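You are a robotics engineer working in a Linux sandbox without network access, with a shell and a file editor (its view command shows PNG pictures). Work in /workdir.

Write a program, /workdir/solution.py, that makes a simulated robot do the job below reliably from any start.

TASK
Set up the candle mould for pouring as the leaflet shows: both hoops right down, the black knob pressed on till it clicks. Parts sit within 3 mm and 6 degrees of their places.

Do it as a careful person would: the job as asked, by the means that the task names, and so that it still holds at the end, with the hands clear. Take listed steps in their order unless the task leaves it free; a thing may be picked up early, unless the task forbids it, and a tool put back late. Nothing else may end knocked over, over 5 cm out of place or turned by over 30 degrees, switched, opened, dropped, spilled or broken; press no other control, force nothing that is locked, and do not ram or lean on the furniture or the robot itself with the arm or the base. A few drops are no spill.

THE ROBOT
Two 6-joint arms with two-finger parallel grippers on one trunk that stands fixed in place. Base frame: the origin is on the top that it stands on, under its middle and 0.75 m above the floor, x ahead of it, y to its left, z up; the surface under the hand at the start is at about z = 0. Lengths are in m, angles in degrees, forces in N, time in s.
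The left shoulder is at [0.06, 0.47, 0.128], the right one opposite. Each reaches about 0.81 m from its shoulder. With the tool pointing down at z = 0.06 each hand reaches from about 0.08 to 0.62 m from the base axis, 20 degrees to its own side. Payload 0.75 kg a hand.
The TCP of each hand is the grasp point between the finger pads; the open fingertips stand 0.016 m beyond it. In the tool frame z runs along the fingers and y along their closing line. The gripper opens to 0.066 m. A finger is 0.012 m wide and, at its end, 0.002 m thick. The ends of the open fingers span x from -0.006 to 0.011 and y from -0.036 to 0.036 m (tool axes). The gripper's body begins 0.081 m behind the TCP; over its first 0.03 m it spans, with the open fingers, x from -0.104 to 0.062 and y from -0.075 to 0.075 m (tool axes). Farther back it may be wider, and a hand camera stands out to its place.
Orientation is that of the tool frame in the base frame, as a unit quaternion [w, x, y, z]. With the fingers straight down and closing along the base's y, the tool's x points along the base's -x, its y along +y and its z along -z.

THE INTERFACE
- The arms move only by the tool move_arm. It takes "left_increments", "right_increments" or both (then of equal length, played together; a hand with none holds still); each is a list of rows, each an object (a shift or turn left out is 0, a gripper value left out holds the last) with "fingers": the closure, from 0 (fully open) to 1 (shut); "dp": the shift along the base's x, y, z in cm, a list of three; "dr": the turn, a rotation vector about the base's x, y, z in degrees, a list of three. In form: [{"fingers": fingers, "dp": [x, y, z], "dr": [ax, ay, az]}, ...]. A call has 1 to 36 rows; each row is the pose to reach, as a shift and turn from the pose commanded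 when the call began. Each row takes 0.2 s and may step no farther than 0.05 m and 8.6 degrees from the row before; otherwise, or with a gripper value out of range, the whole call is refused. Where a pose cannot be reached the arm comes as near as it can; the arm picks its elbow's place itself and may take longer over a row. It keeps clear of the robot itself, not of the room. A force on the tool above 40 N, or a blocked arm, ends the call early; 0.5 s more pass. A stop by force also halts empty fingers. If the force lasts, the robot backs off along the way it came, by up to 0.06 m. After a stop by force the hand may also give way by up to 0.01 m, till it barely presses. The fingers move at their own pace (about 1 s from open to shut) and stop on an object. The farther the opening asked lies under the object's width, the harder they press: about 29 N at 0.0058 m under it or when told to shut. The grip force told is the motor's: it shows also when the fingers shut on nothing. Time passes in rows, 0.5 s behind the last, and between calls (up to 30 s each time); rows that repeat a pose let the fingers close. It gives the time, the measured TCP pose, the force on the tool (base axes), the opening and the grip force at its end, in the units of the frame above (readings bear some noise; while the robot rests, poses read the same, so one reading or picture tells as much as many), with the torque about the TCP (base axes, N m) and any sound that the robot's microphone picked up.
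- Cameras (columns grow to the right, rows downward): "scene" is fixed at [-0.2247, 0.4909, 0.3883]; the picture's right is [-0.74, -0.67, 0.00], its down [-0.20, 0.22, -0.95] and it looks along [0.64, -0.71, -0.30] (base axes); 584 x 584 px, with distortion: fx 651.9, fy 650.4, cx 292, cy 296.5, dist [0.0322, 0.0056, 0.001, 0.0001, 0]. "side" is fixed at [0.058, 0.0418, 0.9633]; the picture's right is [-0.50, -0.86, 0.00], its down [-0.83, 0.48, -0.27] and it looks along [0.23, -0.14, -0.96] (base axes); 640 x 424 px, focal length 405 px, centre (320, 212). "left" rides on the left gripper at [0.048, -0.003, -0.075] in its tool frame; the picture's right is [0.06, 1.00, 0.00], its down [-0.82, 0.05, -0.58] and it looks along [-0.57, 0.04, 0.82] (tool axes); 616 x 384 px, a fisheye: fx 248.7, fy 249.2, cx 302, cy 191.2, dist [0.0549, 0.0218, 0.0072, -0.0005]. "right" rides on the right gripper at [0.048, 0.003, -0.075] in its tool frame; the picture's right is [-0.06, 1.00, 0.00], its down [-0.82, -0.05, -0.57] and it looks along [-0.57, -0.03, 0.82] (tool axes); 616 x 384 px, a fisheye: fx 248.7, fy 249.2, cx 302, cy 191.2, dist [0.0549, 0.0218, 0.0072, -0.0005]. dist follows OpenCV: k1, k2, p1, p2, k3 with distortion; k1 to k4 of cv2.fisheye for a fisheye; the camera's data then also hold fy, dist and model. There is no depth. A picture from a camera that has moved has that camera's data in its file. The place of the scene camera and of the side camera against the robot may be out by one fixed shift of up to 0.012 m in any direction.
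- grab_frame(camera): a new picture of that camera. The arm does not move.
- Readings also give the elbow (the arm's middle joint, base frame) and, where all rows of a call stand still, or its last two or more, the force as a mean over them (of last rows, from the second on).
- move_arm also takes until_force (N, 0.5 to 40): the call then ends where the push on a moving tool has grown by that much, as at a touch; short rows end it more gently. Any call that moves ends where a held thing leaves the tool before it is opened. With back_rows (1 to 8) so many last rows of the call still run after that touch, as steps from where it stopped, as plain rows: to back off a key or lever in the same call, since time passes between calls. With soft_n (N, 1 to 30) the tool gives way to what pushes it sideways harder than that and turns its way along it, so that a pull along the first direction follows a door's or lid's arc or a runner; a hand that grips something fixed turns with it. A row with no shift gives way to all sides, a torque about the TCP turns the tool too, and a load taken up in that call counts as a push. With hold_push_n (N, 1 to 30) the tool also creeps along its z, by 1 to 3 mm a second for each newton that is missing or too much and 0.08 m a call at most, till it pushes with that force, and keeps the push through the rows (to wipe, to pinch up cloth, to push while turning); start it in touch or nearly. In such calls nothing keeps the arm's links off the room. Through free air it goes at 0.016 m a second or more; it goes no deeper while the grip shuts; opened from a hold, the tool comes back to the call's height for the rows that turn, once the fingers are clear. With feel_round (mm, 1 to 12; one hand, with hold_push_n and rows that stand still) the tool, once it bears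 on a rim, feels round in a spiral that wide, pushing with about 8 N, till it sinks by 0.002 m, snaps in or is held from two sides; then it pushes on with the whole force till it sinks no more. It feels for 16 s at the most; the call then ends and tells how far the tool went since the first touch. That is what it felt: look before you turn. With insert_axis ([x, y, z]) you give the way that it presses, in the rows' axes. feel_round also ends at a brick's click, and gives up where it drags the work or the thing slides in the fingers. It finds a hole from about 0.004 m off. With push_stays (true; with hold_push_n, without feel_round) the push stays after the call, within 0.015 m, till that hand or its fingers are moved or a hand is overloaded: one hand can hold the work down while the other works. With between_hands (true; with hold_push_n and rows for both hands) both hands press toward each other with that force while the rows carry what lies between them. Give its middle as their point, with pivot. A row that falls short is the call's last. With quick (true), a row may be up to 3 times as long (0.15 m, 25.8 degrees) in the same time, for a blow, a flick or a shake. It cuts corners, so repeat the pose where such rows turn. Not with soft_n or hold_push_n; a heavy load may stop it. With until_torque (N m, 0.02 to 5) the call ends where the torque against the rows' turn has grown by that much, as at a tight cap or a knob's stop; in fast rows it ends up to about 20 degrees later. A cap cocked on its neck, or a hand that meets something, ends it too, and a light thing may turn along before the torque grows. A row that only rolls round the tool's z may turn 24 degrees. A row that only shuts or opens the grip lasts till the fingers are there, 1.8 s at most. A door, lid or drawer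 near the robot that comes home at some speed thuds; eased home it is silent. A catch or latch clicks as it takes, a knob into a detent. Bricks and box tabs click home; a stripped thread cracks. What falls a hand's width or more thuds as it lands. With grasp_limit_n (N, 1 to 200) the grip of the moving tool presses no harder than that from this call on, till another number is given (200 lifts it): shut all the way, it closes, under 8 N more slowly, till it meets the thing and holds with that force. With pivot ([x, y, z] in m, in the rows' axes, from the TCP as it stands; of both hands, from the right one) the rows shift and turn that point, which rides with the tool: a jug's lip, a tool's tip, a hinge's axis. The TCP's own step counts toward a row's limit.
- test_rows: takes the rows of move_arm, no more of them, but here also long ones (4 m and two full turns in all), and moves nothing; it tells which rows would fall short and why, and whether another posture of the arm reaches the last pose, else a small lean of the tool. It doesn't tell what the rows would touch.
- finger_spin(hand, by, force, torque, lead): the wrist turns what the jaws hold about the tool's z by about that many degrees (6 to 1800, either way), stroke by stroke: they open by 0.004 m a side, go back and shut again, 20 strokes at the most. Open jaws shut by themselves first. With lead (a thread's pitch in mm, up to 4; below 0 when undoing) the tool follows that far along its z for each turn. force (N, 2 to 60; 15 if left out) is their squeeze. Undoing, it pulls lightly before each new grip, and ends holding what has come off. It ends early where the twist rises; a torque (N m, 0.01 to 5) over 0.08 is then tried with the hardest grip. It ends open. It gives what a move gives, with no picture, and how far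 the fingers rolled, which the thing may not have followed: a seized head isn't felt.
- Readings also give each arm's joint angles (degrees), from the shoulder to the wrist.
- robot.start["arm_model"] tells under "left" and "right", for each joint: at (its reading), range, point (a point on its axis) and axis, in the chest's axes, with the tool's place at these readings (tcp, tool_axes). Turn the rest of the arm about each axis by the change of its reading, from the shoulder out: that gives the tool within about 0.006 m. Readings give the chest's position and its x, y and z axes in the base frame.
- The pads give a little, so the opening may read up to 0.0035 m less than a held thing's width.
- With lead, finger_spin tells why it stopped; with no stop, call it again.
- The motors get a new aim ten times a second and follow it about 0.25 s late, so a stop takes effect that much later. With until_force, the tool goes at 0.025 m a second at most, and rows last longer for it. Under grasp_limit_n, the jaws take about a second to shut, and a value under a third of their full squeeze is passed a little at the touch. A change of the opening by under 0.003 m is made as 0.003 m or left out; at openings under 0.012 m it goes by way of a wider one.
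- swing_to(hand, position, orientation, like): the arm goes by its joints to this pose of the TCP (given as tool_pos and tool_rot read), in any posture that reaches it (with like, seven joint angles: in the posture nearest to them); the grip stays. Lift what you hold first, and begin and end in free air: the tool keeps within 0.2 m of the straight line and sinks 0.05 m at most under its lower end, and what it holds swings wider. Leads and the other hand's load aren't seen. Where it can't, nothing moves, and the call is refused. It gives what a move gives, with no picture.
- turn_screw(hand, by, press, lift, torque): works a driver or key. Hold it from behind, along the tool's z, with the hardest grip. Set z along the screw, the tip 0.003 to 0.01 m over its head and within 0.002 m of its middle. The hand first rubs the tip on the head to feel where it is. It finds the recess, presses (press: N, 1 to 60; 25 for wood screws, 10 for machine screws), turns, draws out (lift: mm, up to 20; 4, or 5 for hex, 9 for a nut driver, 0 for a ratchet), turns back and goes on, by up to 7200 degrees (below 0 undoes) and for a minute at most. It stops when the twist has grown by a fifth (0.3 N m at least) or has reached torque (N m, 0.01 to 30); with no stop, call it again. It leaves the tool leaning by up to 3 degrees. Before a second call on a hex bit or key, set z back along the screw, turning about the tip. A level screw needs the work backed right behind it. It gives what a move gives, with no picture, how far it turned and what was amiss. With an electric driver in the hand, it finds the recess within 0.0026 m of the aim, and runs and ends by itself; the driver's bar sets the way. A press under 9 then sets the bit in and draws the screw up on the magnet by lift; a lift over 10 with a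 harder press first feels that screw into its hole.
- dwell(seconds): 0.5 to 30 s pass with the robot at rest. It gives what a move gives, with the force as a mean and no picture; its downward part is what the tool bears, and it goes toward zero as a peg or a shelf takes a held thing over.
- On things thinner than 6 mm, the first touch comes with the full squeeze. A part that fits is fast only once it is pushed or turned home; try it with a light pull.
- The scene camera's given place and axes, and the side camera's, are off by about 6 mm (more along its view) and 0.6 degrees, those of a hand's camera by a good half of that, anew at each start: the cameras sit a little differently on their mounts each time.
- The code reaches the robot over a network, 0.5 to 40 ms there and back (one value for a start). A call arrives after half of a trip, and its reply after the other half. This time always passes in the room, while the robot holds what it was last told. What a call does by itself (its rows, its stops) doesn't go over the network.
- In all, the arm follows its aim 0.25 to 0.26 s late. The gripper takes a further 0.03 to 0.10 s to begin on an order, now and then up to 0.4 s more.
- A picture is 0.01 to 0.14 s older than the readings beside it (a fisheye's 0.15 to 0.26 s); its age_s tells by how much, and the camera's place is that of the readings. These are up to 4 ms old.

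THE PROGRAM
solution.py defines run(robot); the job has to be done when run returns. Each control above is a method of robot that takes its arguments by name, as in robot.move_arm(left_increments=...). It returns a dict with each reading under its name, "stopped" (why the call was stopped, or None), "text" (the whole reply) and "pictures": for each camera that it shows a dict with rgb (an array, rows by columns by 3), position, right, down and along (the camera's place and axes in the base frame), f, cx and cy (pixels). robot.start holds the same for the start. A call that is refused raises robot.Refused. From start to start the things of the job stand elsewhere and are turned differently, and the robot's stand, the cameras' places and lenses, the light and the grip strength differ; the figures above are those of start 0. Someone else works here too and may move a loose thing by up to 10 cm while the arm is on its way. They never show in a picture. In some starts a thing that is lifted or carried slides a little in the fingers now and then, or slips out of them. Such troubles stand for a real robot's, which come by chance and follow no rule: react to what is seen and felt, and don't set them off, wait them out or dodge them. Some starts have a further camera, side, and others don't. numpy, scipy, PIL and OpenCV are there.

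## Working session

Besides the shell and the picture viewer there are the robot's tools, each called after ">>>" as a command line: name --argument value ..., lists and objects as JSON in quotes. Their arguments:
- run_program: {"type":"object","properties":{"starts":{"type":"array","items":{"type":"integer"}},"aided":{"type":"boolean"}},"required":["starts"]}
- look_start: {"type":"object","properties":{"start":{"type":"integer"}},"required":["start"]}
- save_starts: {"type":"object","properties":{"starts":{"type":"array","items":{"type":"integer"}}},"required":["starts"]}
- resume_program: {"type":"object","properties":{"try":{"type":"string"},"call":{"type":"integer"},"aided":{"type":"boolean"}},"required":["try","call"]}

Start 0 reads:
t: 0.0
left_tool_pos: [0.2871, 0.0095, 0.219]
left_tool_rot: [-0.006, 0.004, 1.0, 0.011]
left_contact_force: [-0.2, 0.3, 0.5]
left_wrist_torque: [-0.02, -0.03, 0.01]
left_opening: 0.0661
left_gripper_force: 0.1
left_joint angles: [63.7, 38.5, 0.0, 33.5, 0.1, 109.5, 63.3]
left_elbow: [0.163, 0.261, 0.3261]
right_tool_pos: [0.3882, -0.4296, 0.2461]
right_tool_rot: [-0.009, -0.001, 1.0, -0.001]
right_contact_force: [0.7, 0.3, -0.2]
right_wrist_torque: [0.02, -0.04, 0.0]
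right_opening: 0.0661
right_gripper_force: 0.1
right_joint angles: [7.0, -4.8, 0.0, 92.1, 0.0, 93.7, 6.9]
right_elbow: [0.0941, -0.4659, 0.4321]
chest position: [-0.0001, 0.0, 0.128]
chest axes: [[1.0, 0.0, 0.0], [0.0, 1.0, 0.0], [0.0, 0.0, 1.0]]
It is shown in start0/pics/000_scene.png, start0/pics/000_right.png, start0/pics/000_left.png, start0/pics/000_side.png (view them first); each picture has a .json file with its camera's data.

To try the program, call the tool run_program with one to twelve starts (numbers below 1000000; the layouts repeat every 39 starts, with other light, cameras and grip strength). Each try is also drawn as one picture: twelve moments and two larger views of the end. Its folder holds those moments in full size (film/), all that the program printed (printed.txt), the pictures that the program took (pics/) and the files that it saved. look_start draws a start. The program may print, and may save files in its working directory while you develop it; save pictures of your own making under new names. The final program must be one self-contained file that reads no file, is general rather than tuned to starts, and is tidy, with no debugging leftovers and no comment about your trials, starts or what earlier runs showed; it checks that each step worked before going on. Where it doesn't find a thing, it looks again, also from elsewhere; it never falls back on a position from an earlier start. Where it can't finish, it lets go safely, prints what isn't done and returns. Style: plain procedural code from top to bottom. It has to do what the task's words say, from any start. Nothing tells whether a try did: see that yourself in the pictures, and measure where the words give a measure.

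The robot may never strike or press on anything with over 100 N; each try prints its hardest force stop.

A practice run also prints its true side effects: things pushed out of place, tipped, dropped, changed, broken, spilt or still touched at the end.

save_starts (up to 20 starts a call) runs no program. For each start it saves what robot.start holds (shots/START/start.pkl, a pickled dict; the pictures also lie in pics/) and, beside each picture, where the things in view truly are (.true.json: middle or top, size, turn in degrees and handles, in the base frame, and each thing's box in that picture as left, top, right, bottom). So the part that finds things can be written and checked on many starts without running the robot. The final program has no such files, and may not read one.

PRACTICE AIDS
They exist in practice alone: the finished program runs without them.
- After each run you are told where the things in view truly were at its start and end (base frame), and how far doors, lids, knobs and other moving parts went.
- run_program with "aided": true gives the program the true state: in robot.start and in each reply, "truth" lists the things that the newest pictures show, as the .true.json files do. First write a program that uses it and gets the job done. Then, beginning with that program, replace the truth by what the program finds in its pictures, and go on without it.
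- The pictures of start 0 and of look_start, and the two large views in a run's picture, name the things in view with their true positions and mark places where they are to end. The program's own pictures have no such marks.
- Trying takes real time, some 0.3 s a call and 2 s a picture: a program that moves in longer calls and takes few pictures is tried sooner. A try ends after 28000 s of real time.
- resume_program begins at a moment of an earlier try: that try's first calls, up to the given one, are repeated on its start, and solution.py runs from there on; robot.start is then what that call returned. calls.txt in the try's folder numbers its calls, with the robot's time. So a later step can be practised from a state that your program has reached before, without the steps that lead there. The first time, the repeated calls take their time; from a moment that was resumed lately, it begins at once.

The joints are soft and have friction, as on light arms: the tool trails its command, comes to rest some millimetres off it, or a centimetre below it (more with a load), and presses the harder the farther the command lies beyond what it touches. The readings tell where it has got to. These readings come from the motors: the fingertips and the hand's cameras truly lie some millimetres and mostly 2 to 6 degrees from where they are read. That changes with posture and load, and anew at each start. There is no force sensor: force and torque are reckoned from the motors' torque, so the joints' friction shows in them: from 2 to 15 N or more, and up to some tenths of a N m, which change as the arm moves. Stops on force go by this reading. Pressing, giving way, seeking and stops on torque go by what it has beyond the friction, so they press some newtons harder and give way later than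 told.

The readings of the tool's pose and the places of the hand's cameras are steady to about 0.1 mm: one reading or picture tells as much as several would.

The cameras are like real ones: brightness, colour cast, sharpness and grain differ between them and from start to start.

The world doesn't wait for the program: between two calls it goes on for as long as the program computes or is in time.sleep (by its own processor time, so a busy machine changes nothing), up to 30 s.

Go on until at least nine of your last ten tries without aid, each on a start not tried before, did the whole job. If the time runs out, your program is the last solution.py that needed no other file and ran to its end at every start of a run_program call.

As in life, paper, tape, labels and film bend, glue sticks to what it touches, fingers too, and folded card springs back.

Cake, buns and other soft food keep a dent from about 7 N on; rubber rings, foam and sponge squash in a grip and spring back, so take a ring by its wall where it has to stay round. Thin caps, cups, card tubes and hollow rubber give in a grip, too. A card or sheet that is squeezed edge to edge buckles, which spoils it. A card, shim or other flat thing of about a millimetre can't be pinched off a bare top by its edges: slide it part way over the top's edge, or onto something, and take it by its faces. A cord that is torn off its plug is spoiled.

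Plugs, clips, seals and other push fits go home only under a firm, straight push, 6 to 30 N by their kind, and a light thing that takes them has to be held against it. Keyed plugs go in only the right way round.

```bash
cd /workdir; ls -laR . | head -50; cat start0/pics/*.json; nproc; free -g; python3 --version; pip list 2>/dev/null
```

```text
.:
total 16
drwxr-xr-x  4 agent agent 4096 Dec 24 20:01 .
drwxr-xr-x 22 root  root  4096 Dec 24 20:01 ..
drwxr-xr-x  2 agent agent 4096 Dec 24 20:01 pics
drwxr-xr-x  3 agent agent 4096 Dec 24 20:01 start0

./pics:
total 8
drwxr-xr-x 2 agent agent 4096 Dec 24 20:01 .
drwxr-xr-x 4 agent agent 4096 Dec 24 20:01 ..

./start0:
total 12
drwxr-xr-x 3 agent agent 4096 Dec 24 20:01 .
drwxr-xr-x 4 agent agent 4096 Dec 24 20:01 ..
drwxr-xr-x 2 agent agent 4096 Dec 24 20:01 pics

./start0/pics:
total 1536
drwxr-xr-x 2 agent agent   4096 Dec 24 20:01 .
drwxr-xr-x 3 agent agent   4096 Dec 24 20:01 ..
-rw-r--r-- 1 agent agent    273 Jan  1  1970 000_left.json
-rw-r--r-- 1 agent agent 332091 Jan  1  1970 000_left.png
-rw-r--r-- 1 agent agent    275 Jan  1  1970 000_right.json
-rw-r--r-- 1 agent agent 287665 Jan  1  1970 000_right.png
-rw-r--r-- 1 agent agent    276 Jan  1  1970 000_scene.json
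-rw-r--r-- 1 agent agent 425481 Jan  1  1970 000_scene.png
-rw-r--r-- 1 agent agent    197 Jan  1  1970 000_side.json
-rw-r--r-- 1 agent agent 494168 Jan  1  1970 000_side.png
{"position": [0.2396, 0.0051, 0.2939], "right": [-0.0506, 0.9984, 0.0237], "down": [0.8236, 0.0283, 0.5665], "along": [0.5649, 0.0482, -0.8238], "f": 248.7, "cx": 302.0, "cy": 191.2, "fy": 249.2, "dist": [0.0549, 0.0218, 0.0072, -0.0005], "model": "fisheye", "age_s": 0.22}{"position": [0.3422, -0.4266, 0.322], "right": [0.0593, 0.9983, -0.0011], "down": [0.8265, -0.0485, 0.5608], "along": [0.5598, -0.0341, -0.828], "f": 248.7, "cx": 302.0, "cy": 191.2, "fy": 249.2, "dist": [0.0549, 0.0218, 0.0072, -0.0005], "model": "fisheye", "age_s": 0.161}{"position": [-0.2247, 0.4909, 0.3883], "right": [-0.7416, -0.6709, 0.0], "down": [-0.2001, 0.2212, -0.9545], "along": [0.6403, -0.7078, -0.2983], "f": 651.9, "cx": 292.0, "cy": 296.5, "fy": 650.4, "dist": [0.0322, 0.0056, 0.001, 0.0001, 0], "model": "radial", "age_s": 0.022}{"position": [0.058, 0.0418, 0.9633], "right": [-0.5027, -0.8645, 0.0], "down": [-0.8322, 0.4839, -0.2708], "along": [0.2341, -0.1361, -0.9626], "f": 405.1, "cx": 320.0, "cy": 212.0, "age_s": 0.04}2
               total        used        free      shared  buff/cache   available
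Mem:               3           0           3           0           0           3
Swap:              0           0           0
Python 3.13.15
```

View /workdir/start0/pics/000_scene.png

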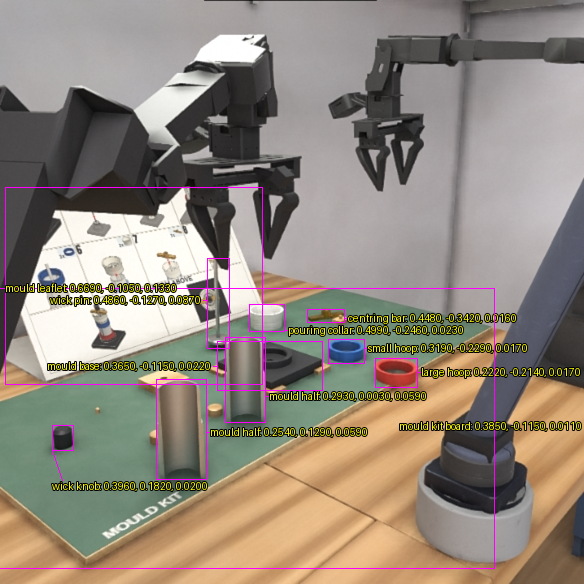

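View /workdir/start0/pics/000_right.png

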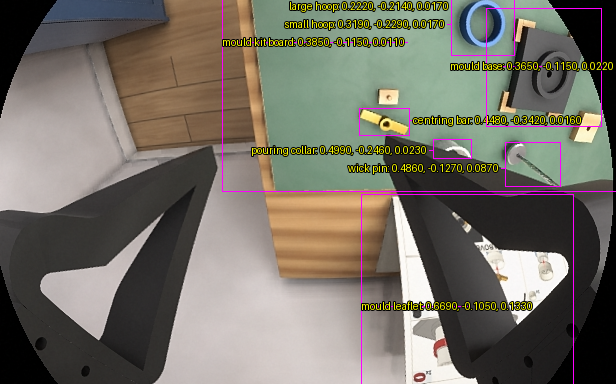

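View /workdir/start0/pics/000_left.png

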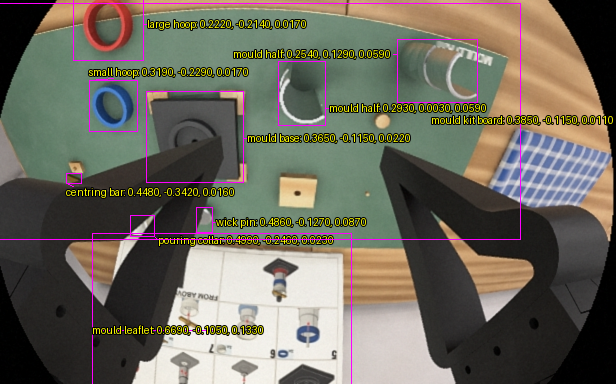

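View /workdir/start0/pics/000_side.png

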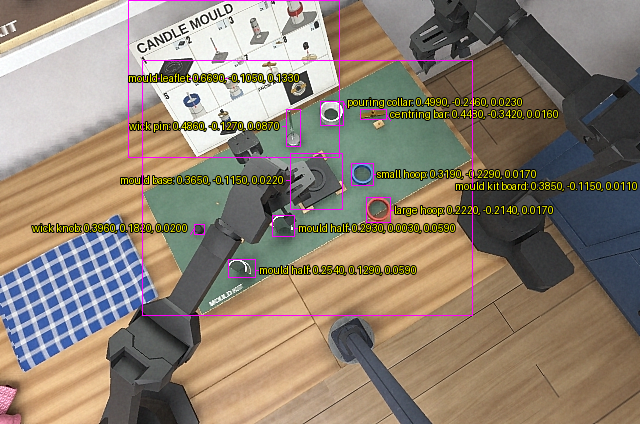

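>>> save_starts --starts '[0,1,2,3,4,5,6,7,8,9,10,11,12,13,14,15,16,17,18,19]'

```text
shots/0: start.pkl, pics/000_scene.true.json, pics/000_right.true.json, pics/000_left.true.json, pics/000_side.true.json
shots/1: start.pkl, pics/000_scene.true.json, pics/000_right.true.json, pics/000_left.true.json, pics/000_side.true.json
shots/2: start.pkl, pics/000_scene.true.json, pics/000_right.true.json, pics/000_left.true.json, pics/000_side.true.json
shots/3: start.pkl, pics/000_scene.true.json, pics/000_right.true.json, pics/000_left.true.json, pics/000_side.true.json
shots/4: start.pkl, pics/000_scene.true.json, pics/000_right.true.json, pics/000_left.true.json, pics/000_side.true.json
shots/5: start.pkl, pics/000_scene.true.json, pics/000_right.true.json, pics/000_left.true.json, pics/000_side.true.json
shots/6: start.pkl, pics/000_scene.true.json, pics/000_right.true.json, pics/000_left.true.json, pics/000_side.true.json
shots/7: start.pkl, pics/000_scene.true.json, pics/000_right.true.json, pics/000_left.true.json, pics/000_side.true.json
shots/8: start.pkl, pics/000_scene.true.json, pics/000_right.true.json, pics/000_left.true.json, pics/000_side.true.json
shots/9: start.pkl, pics/000_scene.true.json, pics/000_right.true.json, pics/000_left.true.json, pics/000_side.true.json
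shots/10: start.pkl, pics/000_scene.true.json, pics/000_right.true.json, pics/000_left.true.json, pics/000_side.true.json
shots/11: start.pkl, pics/000_scene.true.json, pics/000_right.true.json, pics/000_left.true.json, pics/000_side.true.json
shots/12: start.pkl, pics/000_scene.true.json, pics/000_right.true.json, pics/000_left.true.json, pics/000_side.true.json
shots/13: start.pkl, pics/000_scene.true.json, pics/000_right.true.json, pics/000_left.true.json, pics/000_side.true.json
shots/14: start.pkl, pics/000_scene.true.json, pics/000_right.true.json, pics/000_left.true.json, pics/000_side.true.json
shots/15: start.pkl, pics/000_scene.true.json, pics/000_right.true.json, pics/000_left.true.json, pics/000_side.true.json
shots/16: start.pkl, pics/000_scene.true.json, pics/000_right.true.json, pics/000_left.true.json, pics/000_side.true.json
shots/17: start.pkl, pics/000_scene.true.json, pics/000_right.true.json, pics/000_left.true.json, pics/000_side.true.json
shots/18: start.pkl, pics/000_scene.true.json, pics/000_right.true.json, pics/000_left.true.json, pics/000_side.true.json
shots/19: start.pkl, pics/000_scene.true.json, pics/000_right.true.json, pics/000_left.true.json, pics/000_side.true.json
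```

```bash
cd /workdir; ls -R shots | head -40; cat shots/0/pics/*side.true.json; python3 -c "
import numpy, scipy, cv2, PIL; print(numpy.__version__, scipy.__version__, cv2.__version__, PIL.__version__)
import matplotlib"
```

```text
shots:
0
1
10
11
12
13
14
15
16
17
18
19
2
3
4
5
6
7
8
9

shots/0:
pics
start.pkl

shots/0/pics:
000_left.json
000_left.png
000_left.true.json
000_right.json
000_right.png
000_right.true.json
000_scene.json
000_scene.png
000_scene.true.json
000_side.json
000_side.png
000_side.true.json

{"time_s": 0.0, "things": [{"name": "wick pin", "centre": [0.486, -0.127, 0.087], "size": [0.035, 0.035, 0.156], "yaw": 5.0, "tilt": 0, "foot_top_z": [0.009, 0.165], "box": [286, 109, 300, 146]}, {"name": "mould half", "centre": [0.293, 0.003, 0.059], "size": [0.023, 0.046, 0.1], "yaw": -43.0, "tilt": 0, "foot_top_z": [0.009, 0.109], "box": [272, 215, 294, 236]}, {"name": "mould half", "centre": [0.254, 0.129, 0.059], "size": [0.023, 0.046, 0.1], "yaw": -46.0, "tilt": 0, "foot_top_z": [0.009, 0.109], "box": [228, 259, 255, 277]}, {"name": "large hoop", "centre": [0.222, -0.214, 0.017], "size": [0.057, 0.057, 0.016], "yaw": 58.0, "tilt": 0, "foot_top_z": [0.009, 0.025], "box": [366, 197, 390, 222]}, {"name": "small hoop", "centre": [0.319, -0.229, 0.017], "size": [0.053, 0.053, 0.016], "yaw": 71.0, "tilt": 0, "foot_top_z": [0.009, 0.025], "box": [351, 163, 373, 185]}, {"name": "pouring collar", "centre": [0.499, -0.246, 0.023], "size": [0.058, 0.058, 0.028], "yaw": 115.0, "tilt": 0, "foot_top_z": [0.009, 0.037], "box": [320, 101, 343, 125]}, {"name": "centring bar", "centre": [0.448, -0.342, 0.016], "size": [0.066, 0.016, 0.014], "yaw": -111.0, "tilt": 0, "foot_top_z": [0.009, 0.023], "box": [360, 109, 386, 119]}, {"name": "wick knob", "centre": [0.396, 0.182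, 0.02], "size": [0.02, 0.02, 0.021], "yaw": 13.0, "tilt": 0, "foot_top_z": [0.009, 0.03], "box": [194, 224, 204, 234]}, {"name": "mould base", "centre": [0.365, -0.115, 0.022], "size": [0.104, 0.104, 0.026], "yaw": -90.0, "tilt": 0, "foot_top_z": [0.009, 0.035], "box": [290, 153, 342, 209]}, {"name": "mould kit board", "centre": [0.385, -0.115, 0.011], "size": [0.76, 0.34, 0.022], "yaw": -90.0, "tilt": 0, "foot_top_z": [0.0, 0.022], "box": [142, 60, 472, 315]}, {"name": "mould leaflet", "centre": [0.669, -0.105, 0.133], "size": [0.42, 0.193, 0.265], "yaw": -91.0, "tilt": 0, "foot_top_z": [0.0, 0.265], "box": [128, 0, 339, 157]}]}2.3.5 1.16.1 4.12.0 12.3.0Traceback (most recent call last):
  File "<string>", line 3, in <module>
    import matplotlib
ModuleNotFoundError: No module named 'matplotlib'
```

>>> save_starts --starts '[20,21,22,23,24,25,26,27,28,29,30,31,32,33,34,35,36,37,38]'

```text
shots/20: start.pkl, pics/000_scene.true.json, pics/000_right.true.json, pics/000_left.true.json, pics/000_side.true.json
shots/21: start.pkl, pics/000_scene.true.json, pics/000_right.true.json, pics/000_left.true.json, pics/000_side.true.json
shots/22: start.pkl, pics/000_scene.true.json, pics/000_right.true.json, pics/000_left.true.json, pics/000_side.true.json
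shots/23: start.pkl, pics/000_scene.true.json, pics/000_right.true.json, pics/000_left.true.json, pics/000_side.true.json
shots/24: start.pkl, pics/000_scene.true.json, pics/000_right.true.json, pics/000_left.true.json, pics/000_side.true.json
shots/25: start.pkl, pics/000_scene.true.json, pics/000_right.true.json, pics/000_left.true.json, pics/000_side.true.json
shots/26: start.pkl, pics/000_scene.true.json, pics/000_right.true.json, pics/000_left.true.json, pics/000_side.true.json
shots/27: start.pkl, pics/000_scene.true.json, pics/000_right.true.json, pics/000_left.true.json, pics/000_side.true.json
shots/28: start.pkl, pics/000_scene.true.json, pics/000_right.true.json, pics/000_left.true.json, pics/000_side.true.json
shots/29: start.pkl, pics/000_scene.true.json, pics/000_right.true.json, pics/000_left.true.json, pics/000_side.true.json
shots/30: start.pkl, pics/000_scene.true.json, pics/000_right.true.json, pics/000_left.true.json, pics/000_side.true.json
shots/31: start.pkl, pics/000_scene.true.json, pics/000_right.true.json, pics/000_left.true.json, pics/000_side.true.json
shots/32: start.pkl, pics/000_scene.true.json, pics/000_right.true.json, pics/000_left.true.json, pics/000_side.true.json
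shots/33: start.pkl, pics/000_scene.true.json, pics/000_right.true.json, pics/000_left.true.json, pics/000_side.true.json
shots/34: start.pkl, pics/000_scene.true.json, pics/000_right.true.json, pics/000_left.true.json, pics/000_side.true.json
shots/35: start.pkl, pics/000_scene.true.json, pics/000_right.true.json, pics/000_left.true.json, pics/000_side.true.json
shots/36: start.pkl, pics/000_scene.true.json, pics/000_right.true.json, pics/000_left.true.json, pics/000_side.true.json
shots/37: start.pkl, pics/000_scene.true.json, pics/000_right.true.json, pics/000_left.true.json, pics/000_side.true.json
shots/38: start.pkl, pics/000_scene.true.json, pics/000_right.true.json, pics/000_left.true.json, pics/000_side.true.json
```

```bash
cd /workdir; python3 -c "
import pickle
s=pickle.load(open('shots/0/start.pkl','rb'))
for k,v in s.items():
    if k=='pictures':
        for c,p in v.items(): print(c,{a:(b if a!='rgb' else b.shape) for a,b in p.items()})
    else: print(k,':',v)
"
python3 - <<'E'
from PIL import Image
import glob
ims=[Image.open(f'/workdir/shots/{i}/pics/000_scene.png') for i in range(12)]
print([i.size for i in ims])
W=Image.new('RGB',(4*480,3*480))
for k,im in enumerate(ims):
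    im=im.copy(); im.thumbnail((480,480)); W.paste(im,((k%4)*480,(k//4)*480))
W.save('/workdir/pics/m_scene.png')
E
```

```text
stopped : None
text : t: 0.0
left_tool_pos: [0.2871, 0.0095, 0.219]
left_tool_rot: [-0.006, 0.004, 1.0, 0.011]
left_contact_force: [-0.2, 0.3, 0.5]
left_wrist_torque: [-0.02, -0.03, 0.01]
left_opening: 0.0661
left_gripper_force: 0.1
left_joint angles: [63.7, 38.5, 0.0, 33.5, 0.1, 109.5, 63.3]
left_elbow: [0.163, 0.261, 0.3261]
right_tool_pos: [0.3882, -0.4296, 0.2461]
right_tool_rot: [-0.009, -0.001, 1.0, -0.001]
right_contact_force: [0.7, 0.3, -0.2]
right_wrist_torque: [0.02, -0.04, 0.0]
right_opening: 0.0661
right_gripper_force: 0.1
right_joint angles: [7.0, -4.8, 0.0, 92.1, 0.0, 93.7, 6.9]
right_elbow: [0.0941, -0.4659, 0.4321]
chest position: [-0.0001, 0.0, 0.128]
chest axes: [[1.0, 0.0, 0.0], [0.0, 1.0, 0.0], [0.0, 0.0, 1.0]]
t : 0.0
left_tool_pos : [0.2871, 0.0095, 0.219]
left_tool_rot : [-0.006, 0.004, 1.0, 0.011]
left_contact_force : [-0.2, 0.3, 0.5]
left_wrist_torque : [-0.02, -0.03, 0.01]
left_opening : 0.0661
left_gripper_force : 0.1
left_joint angles : [63.7, 38.5, 0.0, 33.5, 0.1, 109.5, 63.3]
left_elbow : [0.163, 0.261, 0.3261]
right_tool_pos : [0.3882, -0.4296, 0.2461]
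right_tool_rot : [-0.009, -0.001, 1.0, -0.001]
right_contact_force : [0.7, 0.3, -0.2]
right_wrist_torque : [0.02, -0.04, 0.0]
right_opening : 0.0661
right_gripper_force : 0.1
right_joint angles : [7.0, -4.8, 0.0, 92.1, 0.0, 93.7, 6.9]
right_elbow : [0.0941, -0.4659, 0.4321]
chest position : [-0.0001, 0.0, 0.128]
chest axes : [[1.0, 0.0, 0.0], [0.0, 1.0, 0.0], [0.0, 0.0, 1.0]]
scene {'position': array([-0.2247,  0.4909,  0.3883]), 'right': array([-0.7416, -0.6709,  0.    ]), 'down': array([-0.2001,  0.2212, -0.9545]), 'along': array([ 0.6403, -0.7078, -0.2983]), 'f': 651.9, 'cx': 292.0, 'cy': 296.5, 'fy': 650.4, 'dist': array([0.0322, 0.0056, 0.001 , 0.0001, 0.    ]), 'model': 'radial', 'age_s': 0.022, 'rgb': (584, 584, 3)}
right {'position': array([ 0.3422, -0.4266,  0.322 ]), 'right': array([ 0.0593,  0.9983, -0.0011]), 'down': array([ 0.8265, -0.0485,  0.5608]), 'along': array([ 0.5598, -0.0341, -0.828 ]), 'f': 248.7, 'cx': 302.0, 'cy': 191.2, 'fy': 249.2, 'dist': array([ 0.0549,  0.0218,  0.0072, -0.0005]), 'model': 'fisheye', 'age_s': 0.161, 'rgb': (384, 616, 3)}
left {'position': array([0.2396, 0.0051, 0.2939]), 'right': array([-0.0506,  0.9984,  0.0237]), 'down': array([0.8236, 0.0283, 0.5665]), 'along': array([ 0.5649,  0.0482, -0.8238]), 'f': 248.7, 'cx': 302.0, 'cy': 191.2, 'fy': 249.2, 'dist': array([ 0.0549,  0.0218,  0.0072, -0.0005]), 'model': 'fisheye', 'age_s': 0.22, 'rgb': (384, 616, 3)}
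side {'position': array([0.058 , 0.0418, 0.9633]), 'right': array([-0.5027, -0.8645,  0.    ]), 'down': array([-0.8322,  0.4839, -0.2708]), 'along': array([ 0.2341, -0.1361, -0.9626]), 'f': 405.1, 'cx': 320.0, 'cy': 212.0, 'age_s': 0.04, 'rgb': (424, 640, 3)}
arm_model : {'left': {'at': [63.73, 38.46, 0.0, 33.53, 0.1, 109.45, 63.25], 'range': [[-175.0, 175.0], [-104.0, 70.0], [0.0, 0.0], [2.0, 178.0], [-175.0, 175.0], [-105.0, 126.0], [-175.0, 175.0]], 'point': [[0.06, 0.47, -0.048], [0.06, 0.47, 0.0], [0.06, 0.47, 0.0], [0.1632, 0.2609, 0.1979], [0.2474, 0.0903, 0.2598], [0.2895, 0.005, 0.2907], [0.2881, 0.0073, 0.186]], 'axis': [[0.0, 0.0, -1.0], [0.8967, 0.4426, 0.0], [0.0, 0.0, 0.0], [0.8967, 0.4426, 0.0], [-0.4209, 0.8528, -0.3092], [0.897, 0.4421, -0.0017], [0.0126, -0.0218, 0.9997]], 'slides': [False, False, False, False, False, False, False], 'tcp': [0.287, 0.0094, 0.091], 'tool_axes': [[-0.9999, 0.008, 0.012], [0.0083, 0.9997, 0.0217], [-0.0118, 0.0218, -0.9997]]}, 'right': {'at': [7.0, -4.76, 0.0, 92.11, 0.05, 93.71, 6.88], 'range': [[-175.0, 175.0], [-104.0, 70.0], [0.0, 0.0], [2.0, 178.0], [-175.0, 175.0], [-105.0, 126.0], [-175.0, 175.0]], 'point': [[0.06, -0.47, -0.048], [0.06, -0.47, 0.0], [0.06, -0.47, 0.0], [0.0942, -0.4658, 0.3039], [0.2925, -0.4414, 0.3132], [0.3917, -0.4293, 0.3178], [0.3897, -0.4294, 0.2131]], 'axis': [[0.0, 0.0, 1.0], [-0.1219, 0.9925, 0.0], [0.0, 0.0, 0.0], [-0.1219, 0.9925, 0.0], [0.9915, 0.1218, 0.0463], [-0.122, 0.9925, 0.0008], [-0.0184, -0.0014, -0.9998]], 'slides': [False, False, False, False, False, False, False], 'tcp': [0.3881, -0.4295, 0.1181], 'tool_axes': [[-0.9998, -0.0014, 0.0176], [-0.0014, 1.0, -0.0014], [-0.0176, -0.0014, -0.9998]]}}
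[(584, 584), (584, 584), (584, 584), (584, 584), (584, 584), (584, 584), (584, 584), (584, 584), (584, 584), (584, 584), (584, 584), (584, 584)]
```

View /workdir/pics/m_scene.png

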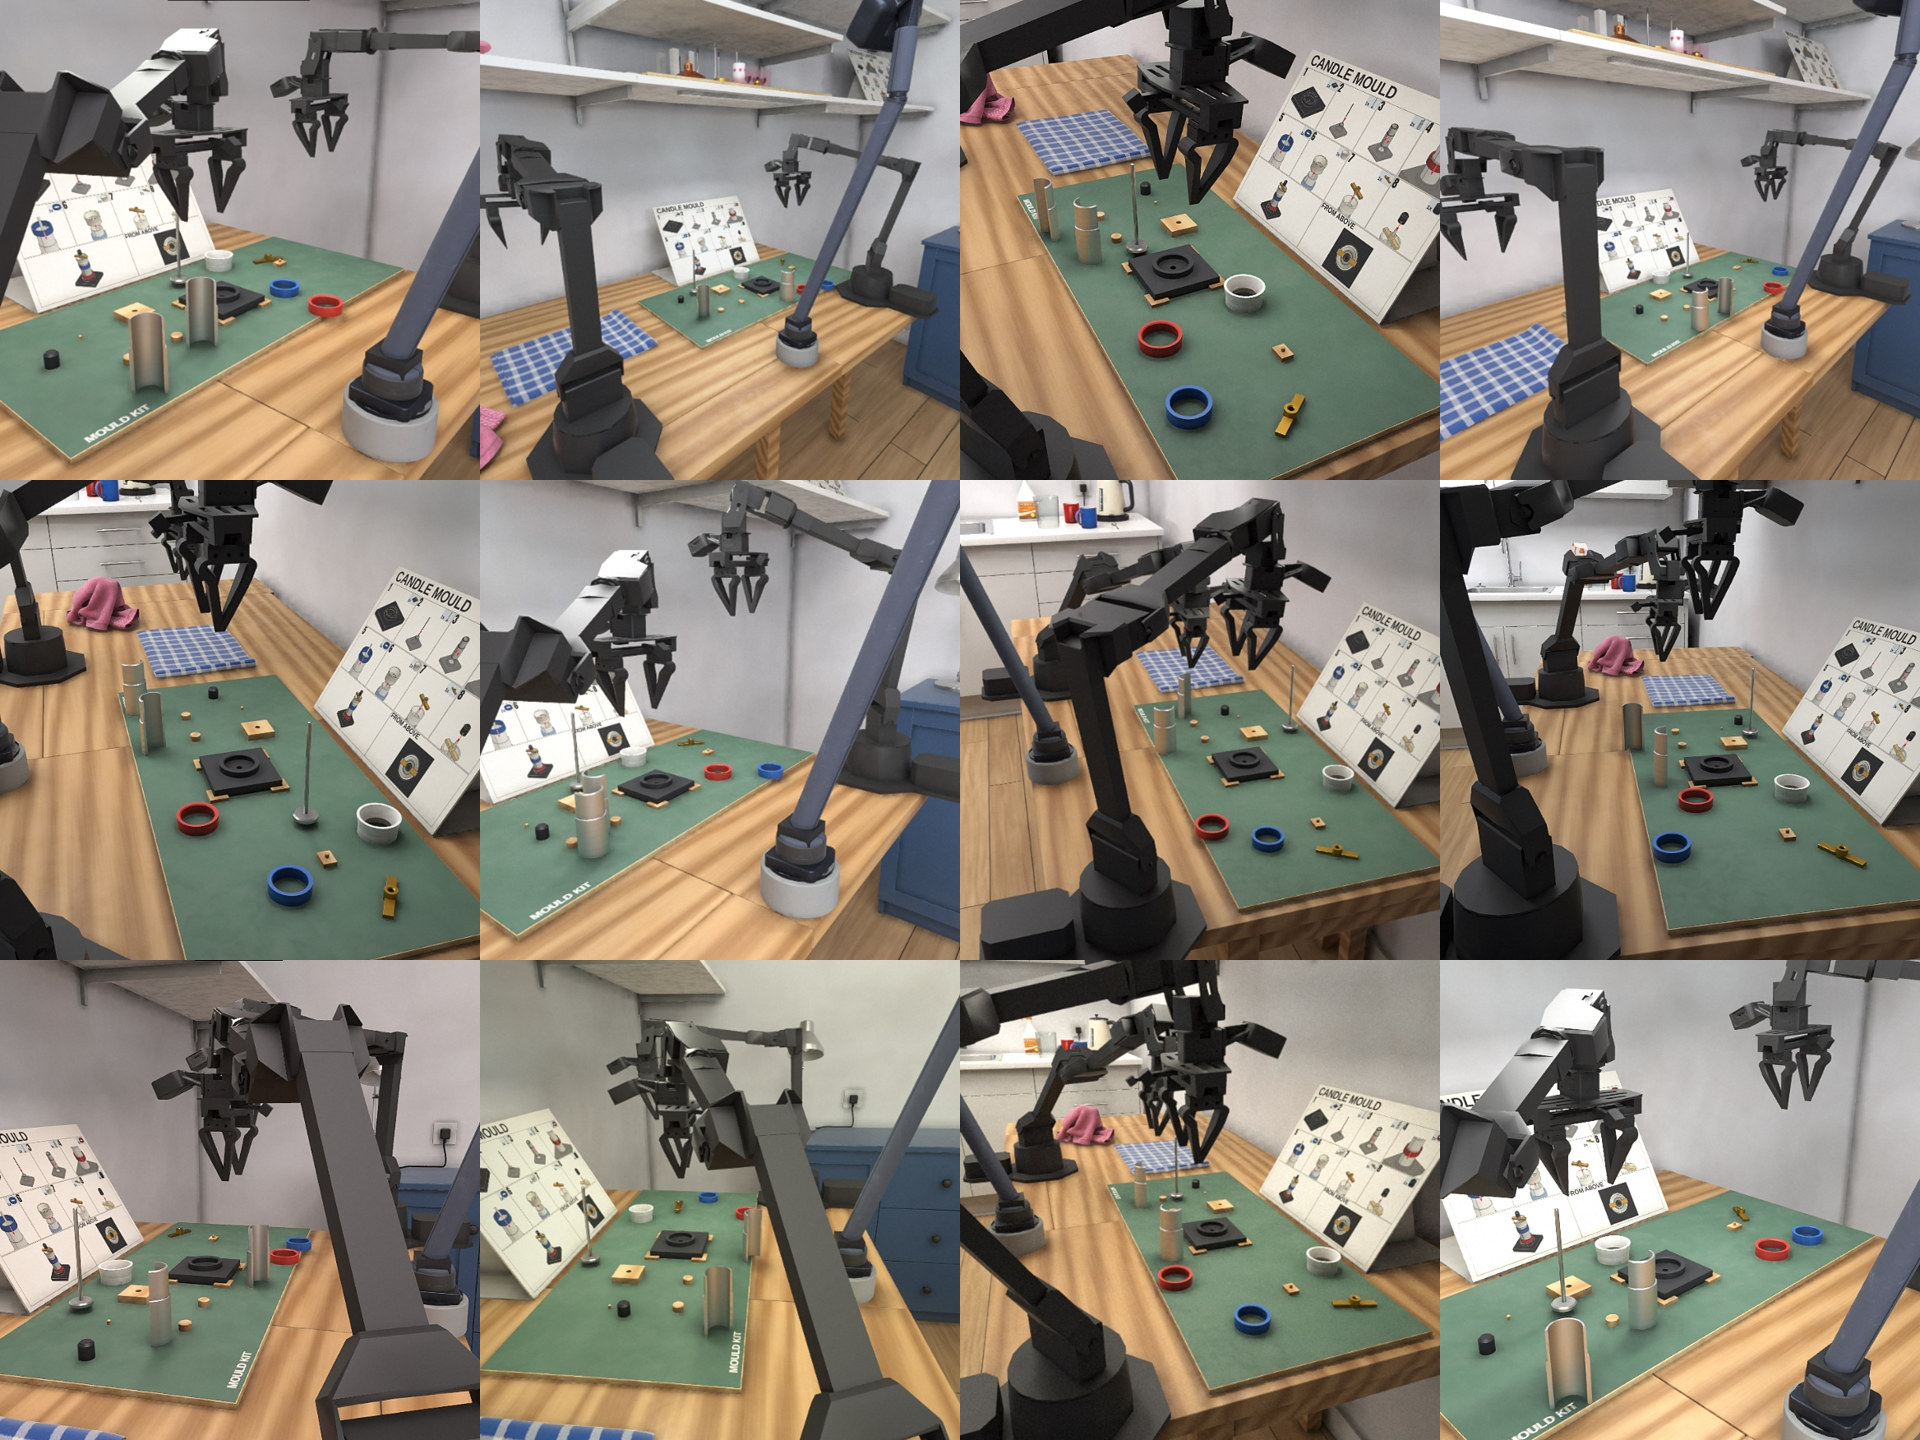

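```bash
cd /workdir; python3 - <<'E'
import json,glob,pickle
for i in range(39):
    s=pickle.load(open(f'shots/{i}/start.pkl','rb'))
    th={}
    L=[]
    for f in glob.glob(f'shots/{i}/pics/*.true.json'):
        for t in json.load(open(f))['things']:
            key=(t['name'],tuple(t['centre']))
            th[key]=t
    print(i,list(s['pictures']),s['left_tool_pos'],s['right_tool_pos'], s['arm_model']['left']['point'][1])
    print('   ',' | '.join(f"{k[0].replace('mould ','')} {k[1][0]:.3f},{k[1][1]:.3f},{k[1][2]:.3f} {t['yaw']:.0f}" for k,t in sorted(th.items())))
E
```

```text
0 ['scene', 'right', 'left', 'side'] [0.2871, 0.0095, 0.219] [0.3882, -0.4296, 0.2461] [0.06, 0.47, 0.0]
    centring bar 0.448,-0.342,0.016 -111 | large hoop 0.222,-0.214,0.017 58 | base 0.365,-0.115,0.022 -90 | half 0.254,0.129,0.059 -46 | half 0.293,0.003,0.059 -43 | kit board 0.385,-0.115,0.011 -90 | leaflet 0.669,-0.105,0.133 -91 | pouring collar 0.499,-0.246,0.023 115 | small hoop 0.319,-0.229,0.017 71 | wick knob 0.396,0.182,0.020 13 | wick pin 0.486,-0.127,0.087 5
1 ['scene', 'right', 'left', 'side'] [0.3963, 0.4688, 0.2968] [0.2829, -0.3089, 0.3035] [0.06, 0.47, 0.0]Traceback (most recent call last):
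  File "<stdin>", line 11, in <module>
  File "<stdin>", line 11, in <genexpr>
KeyError: 'yaw'
```

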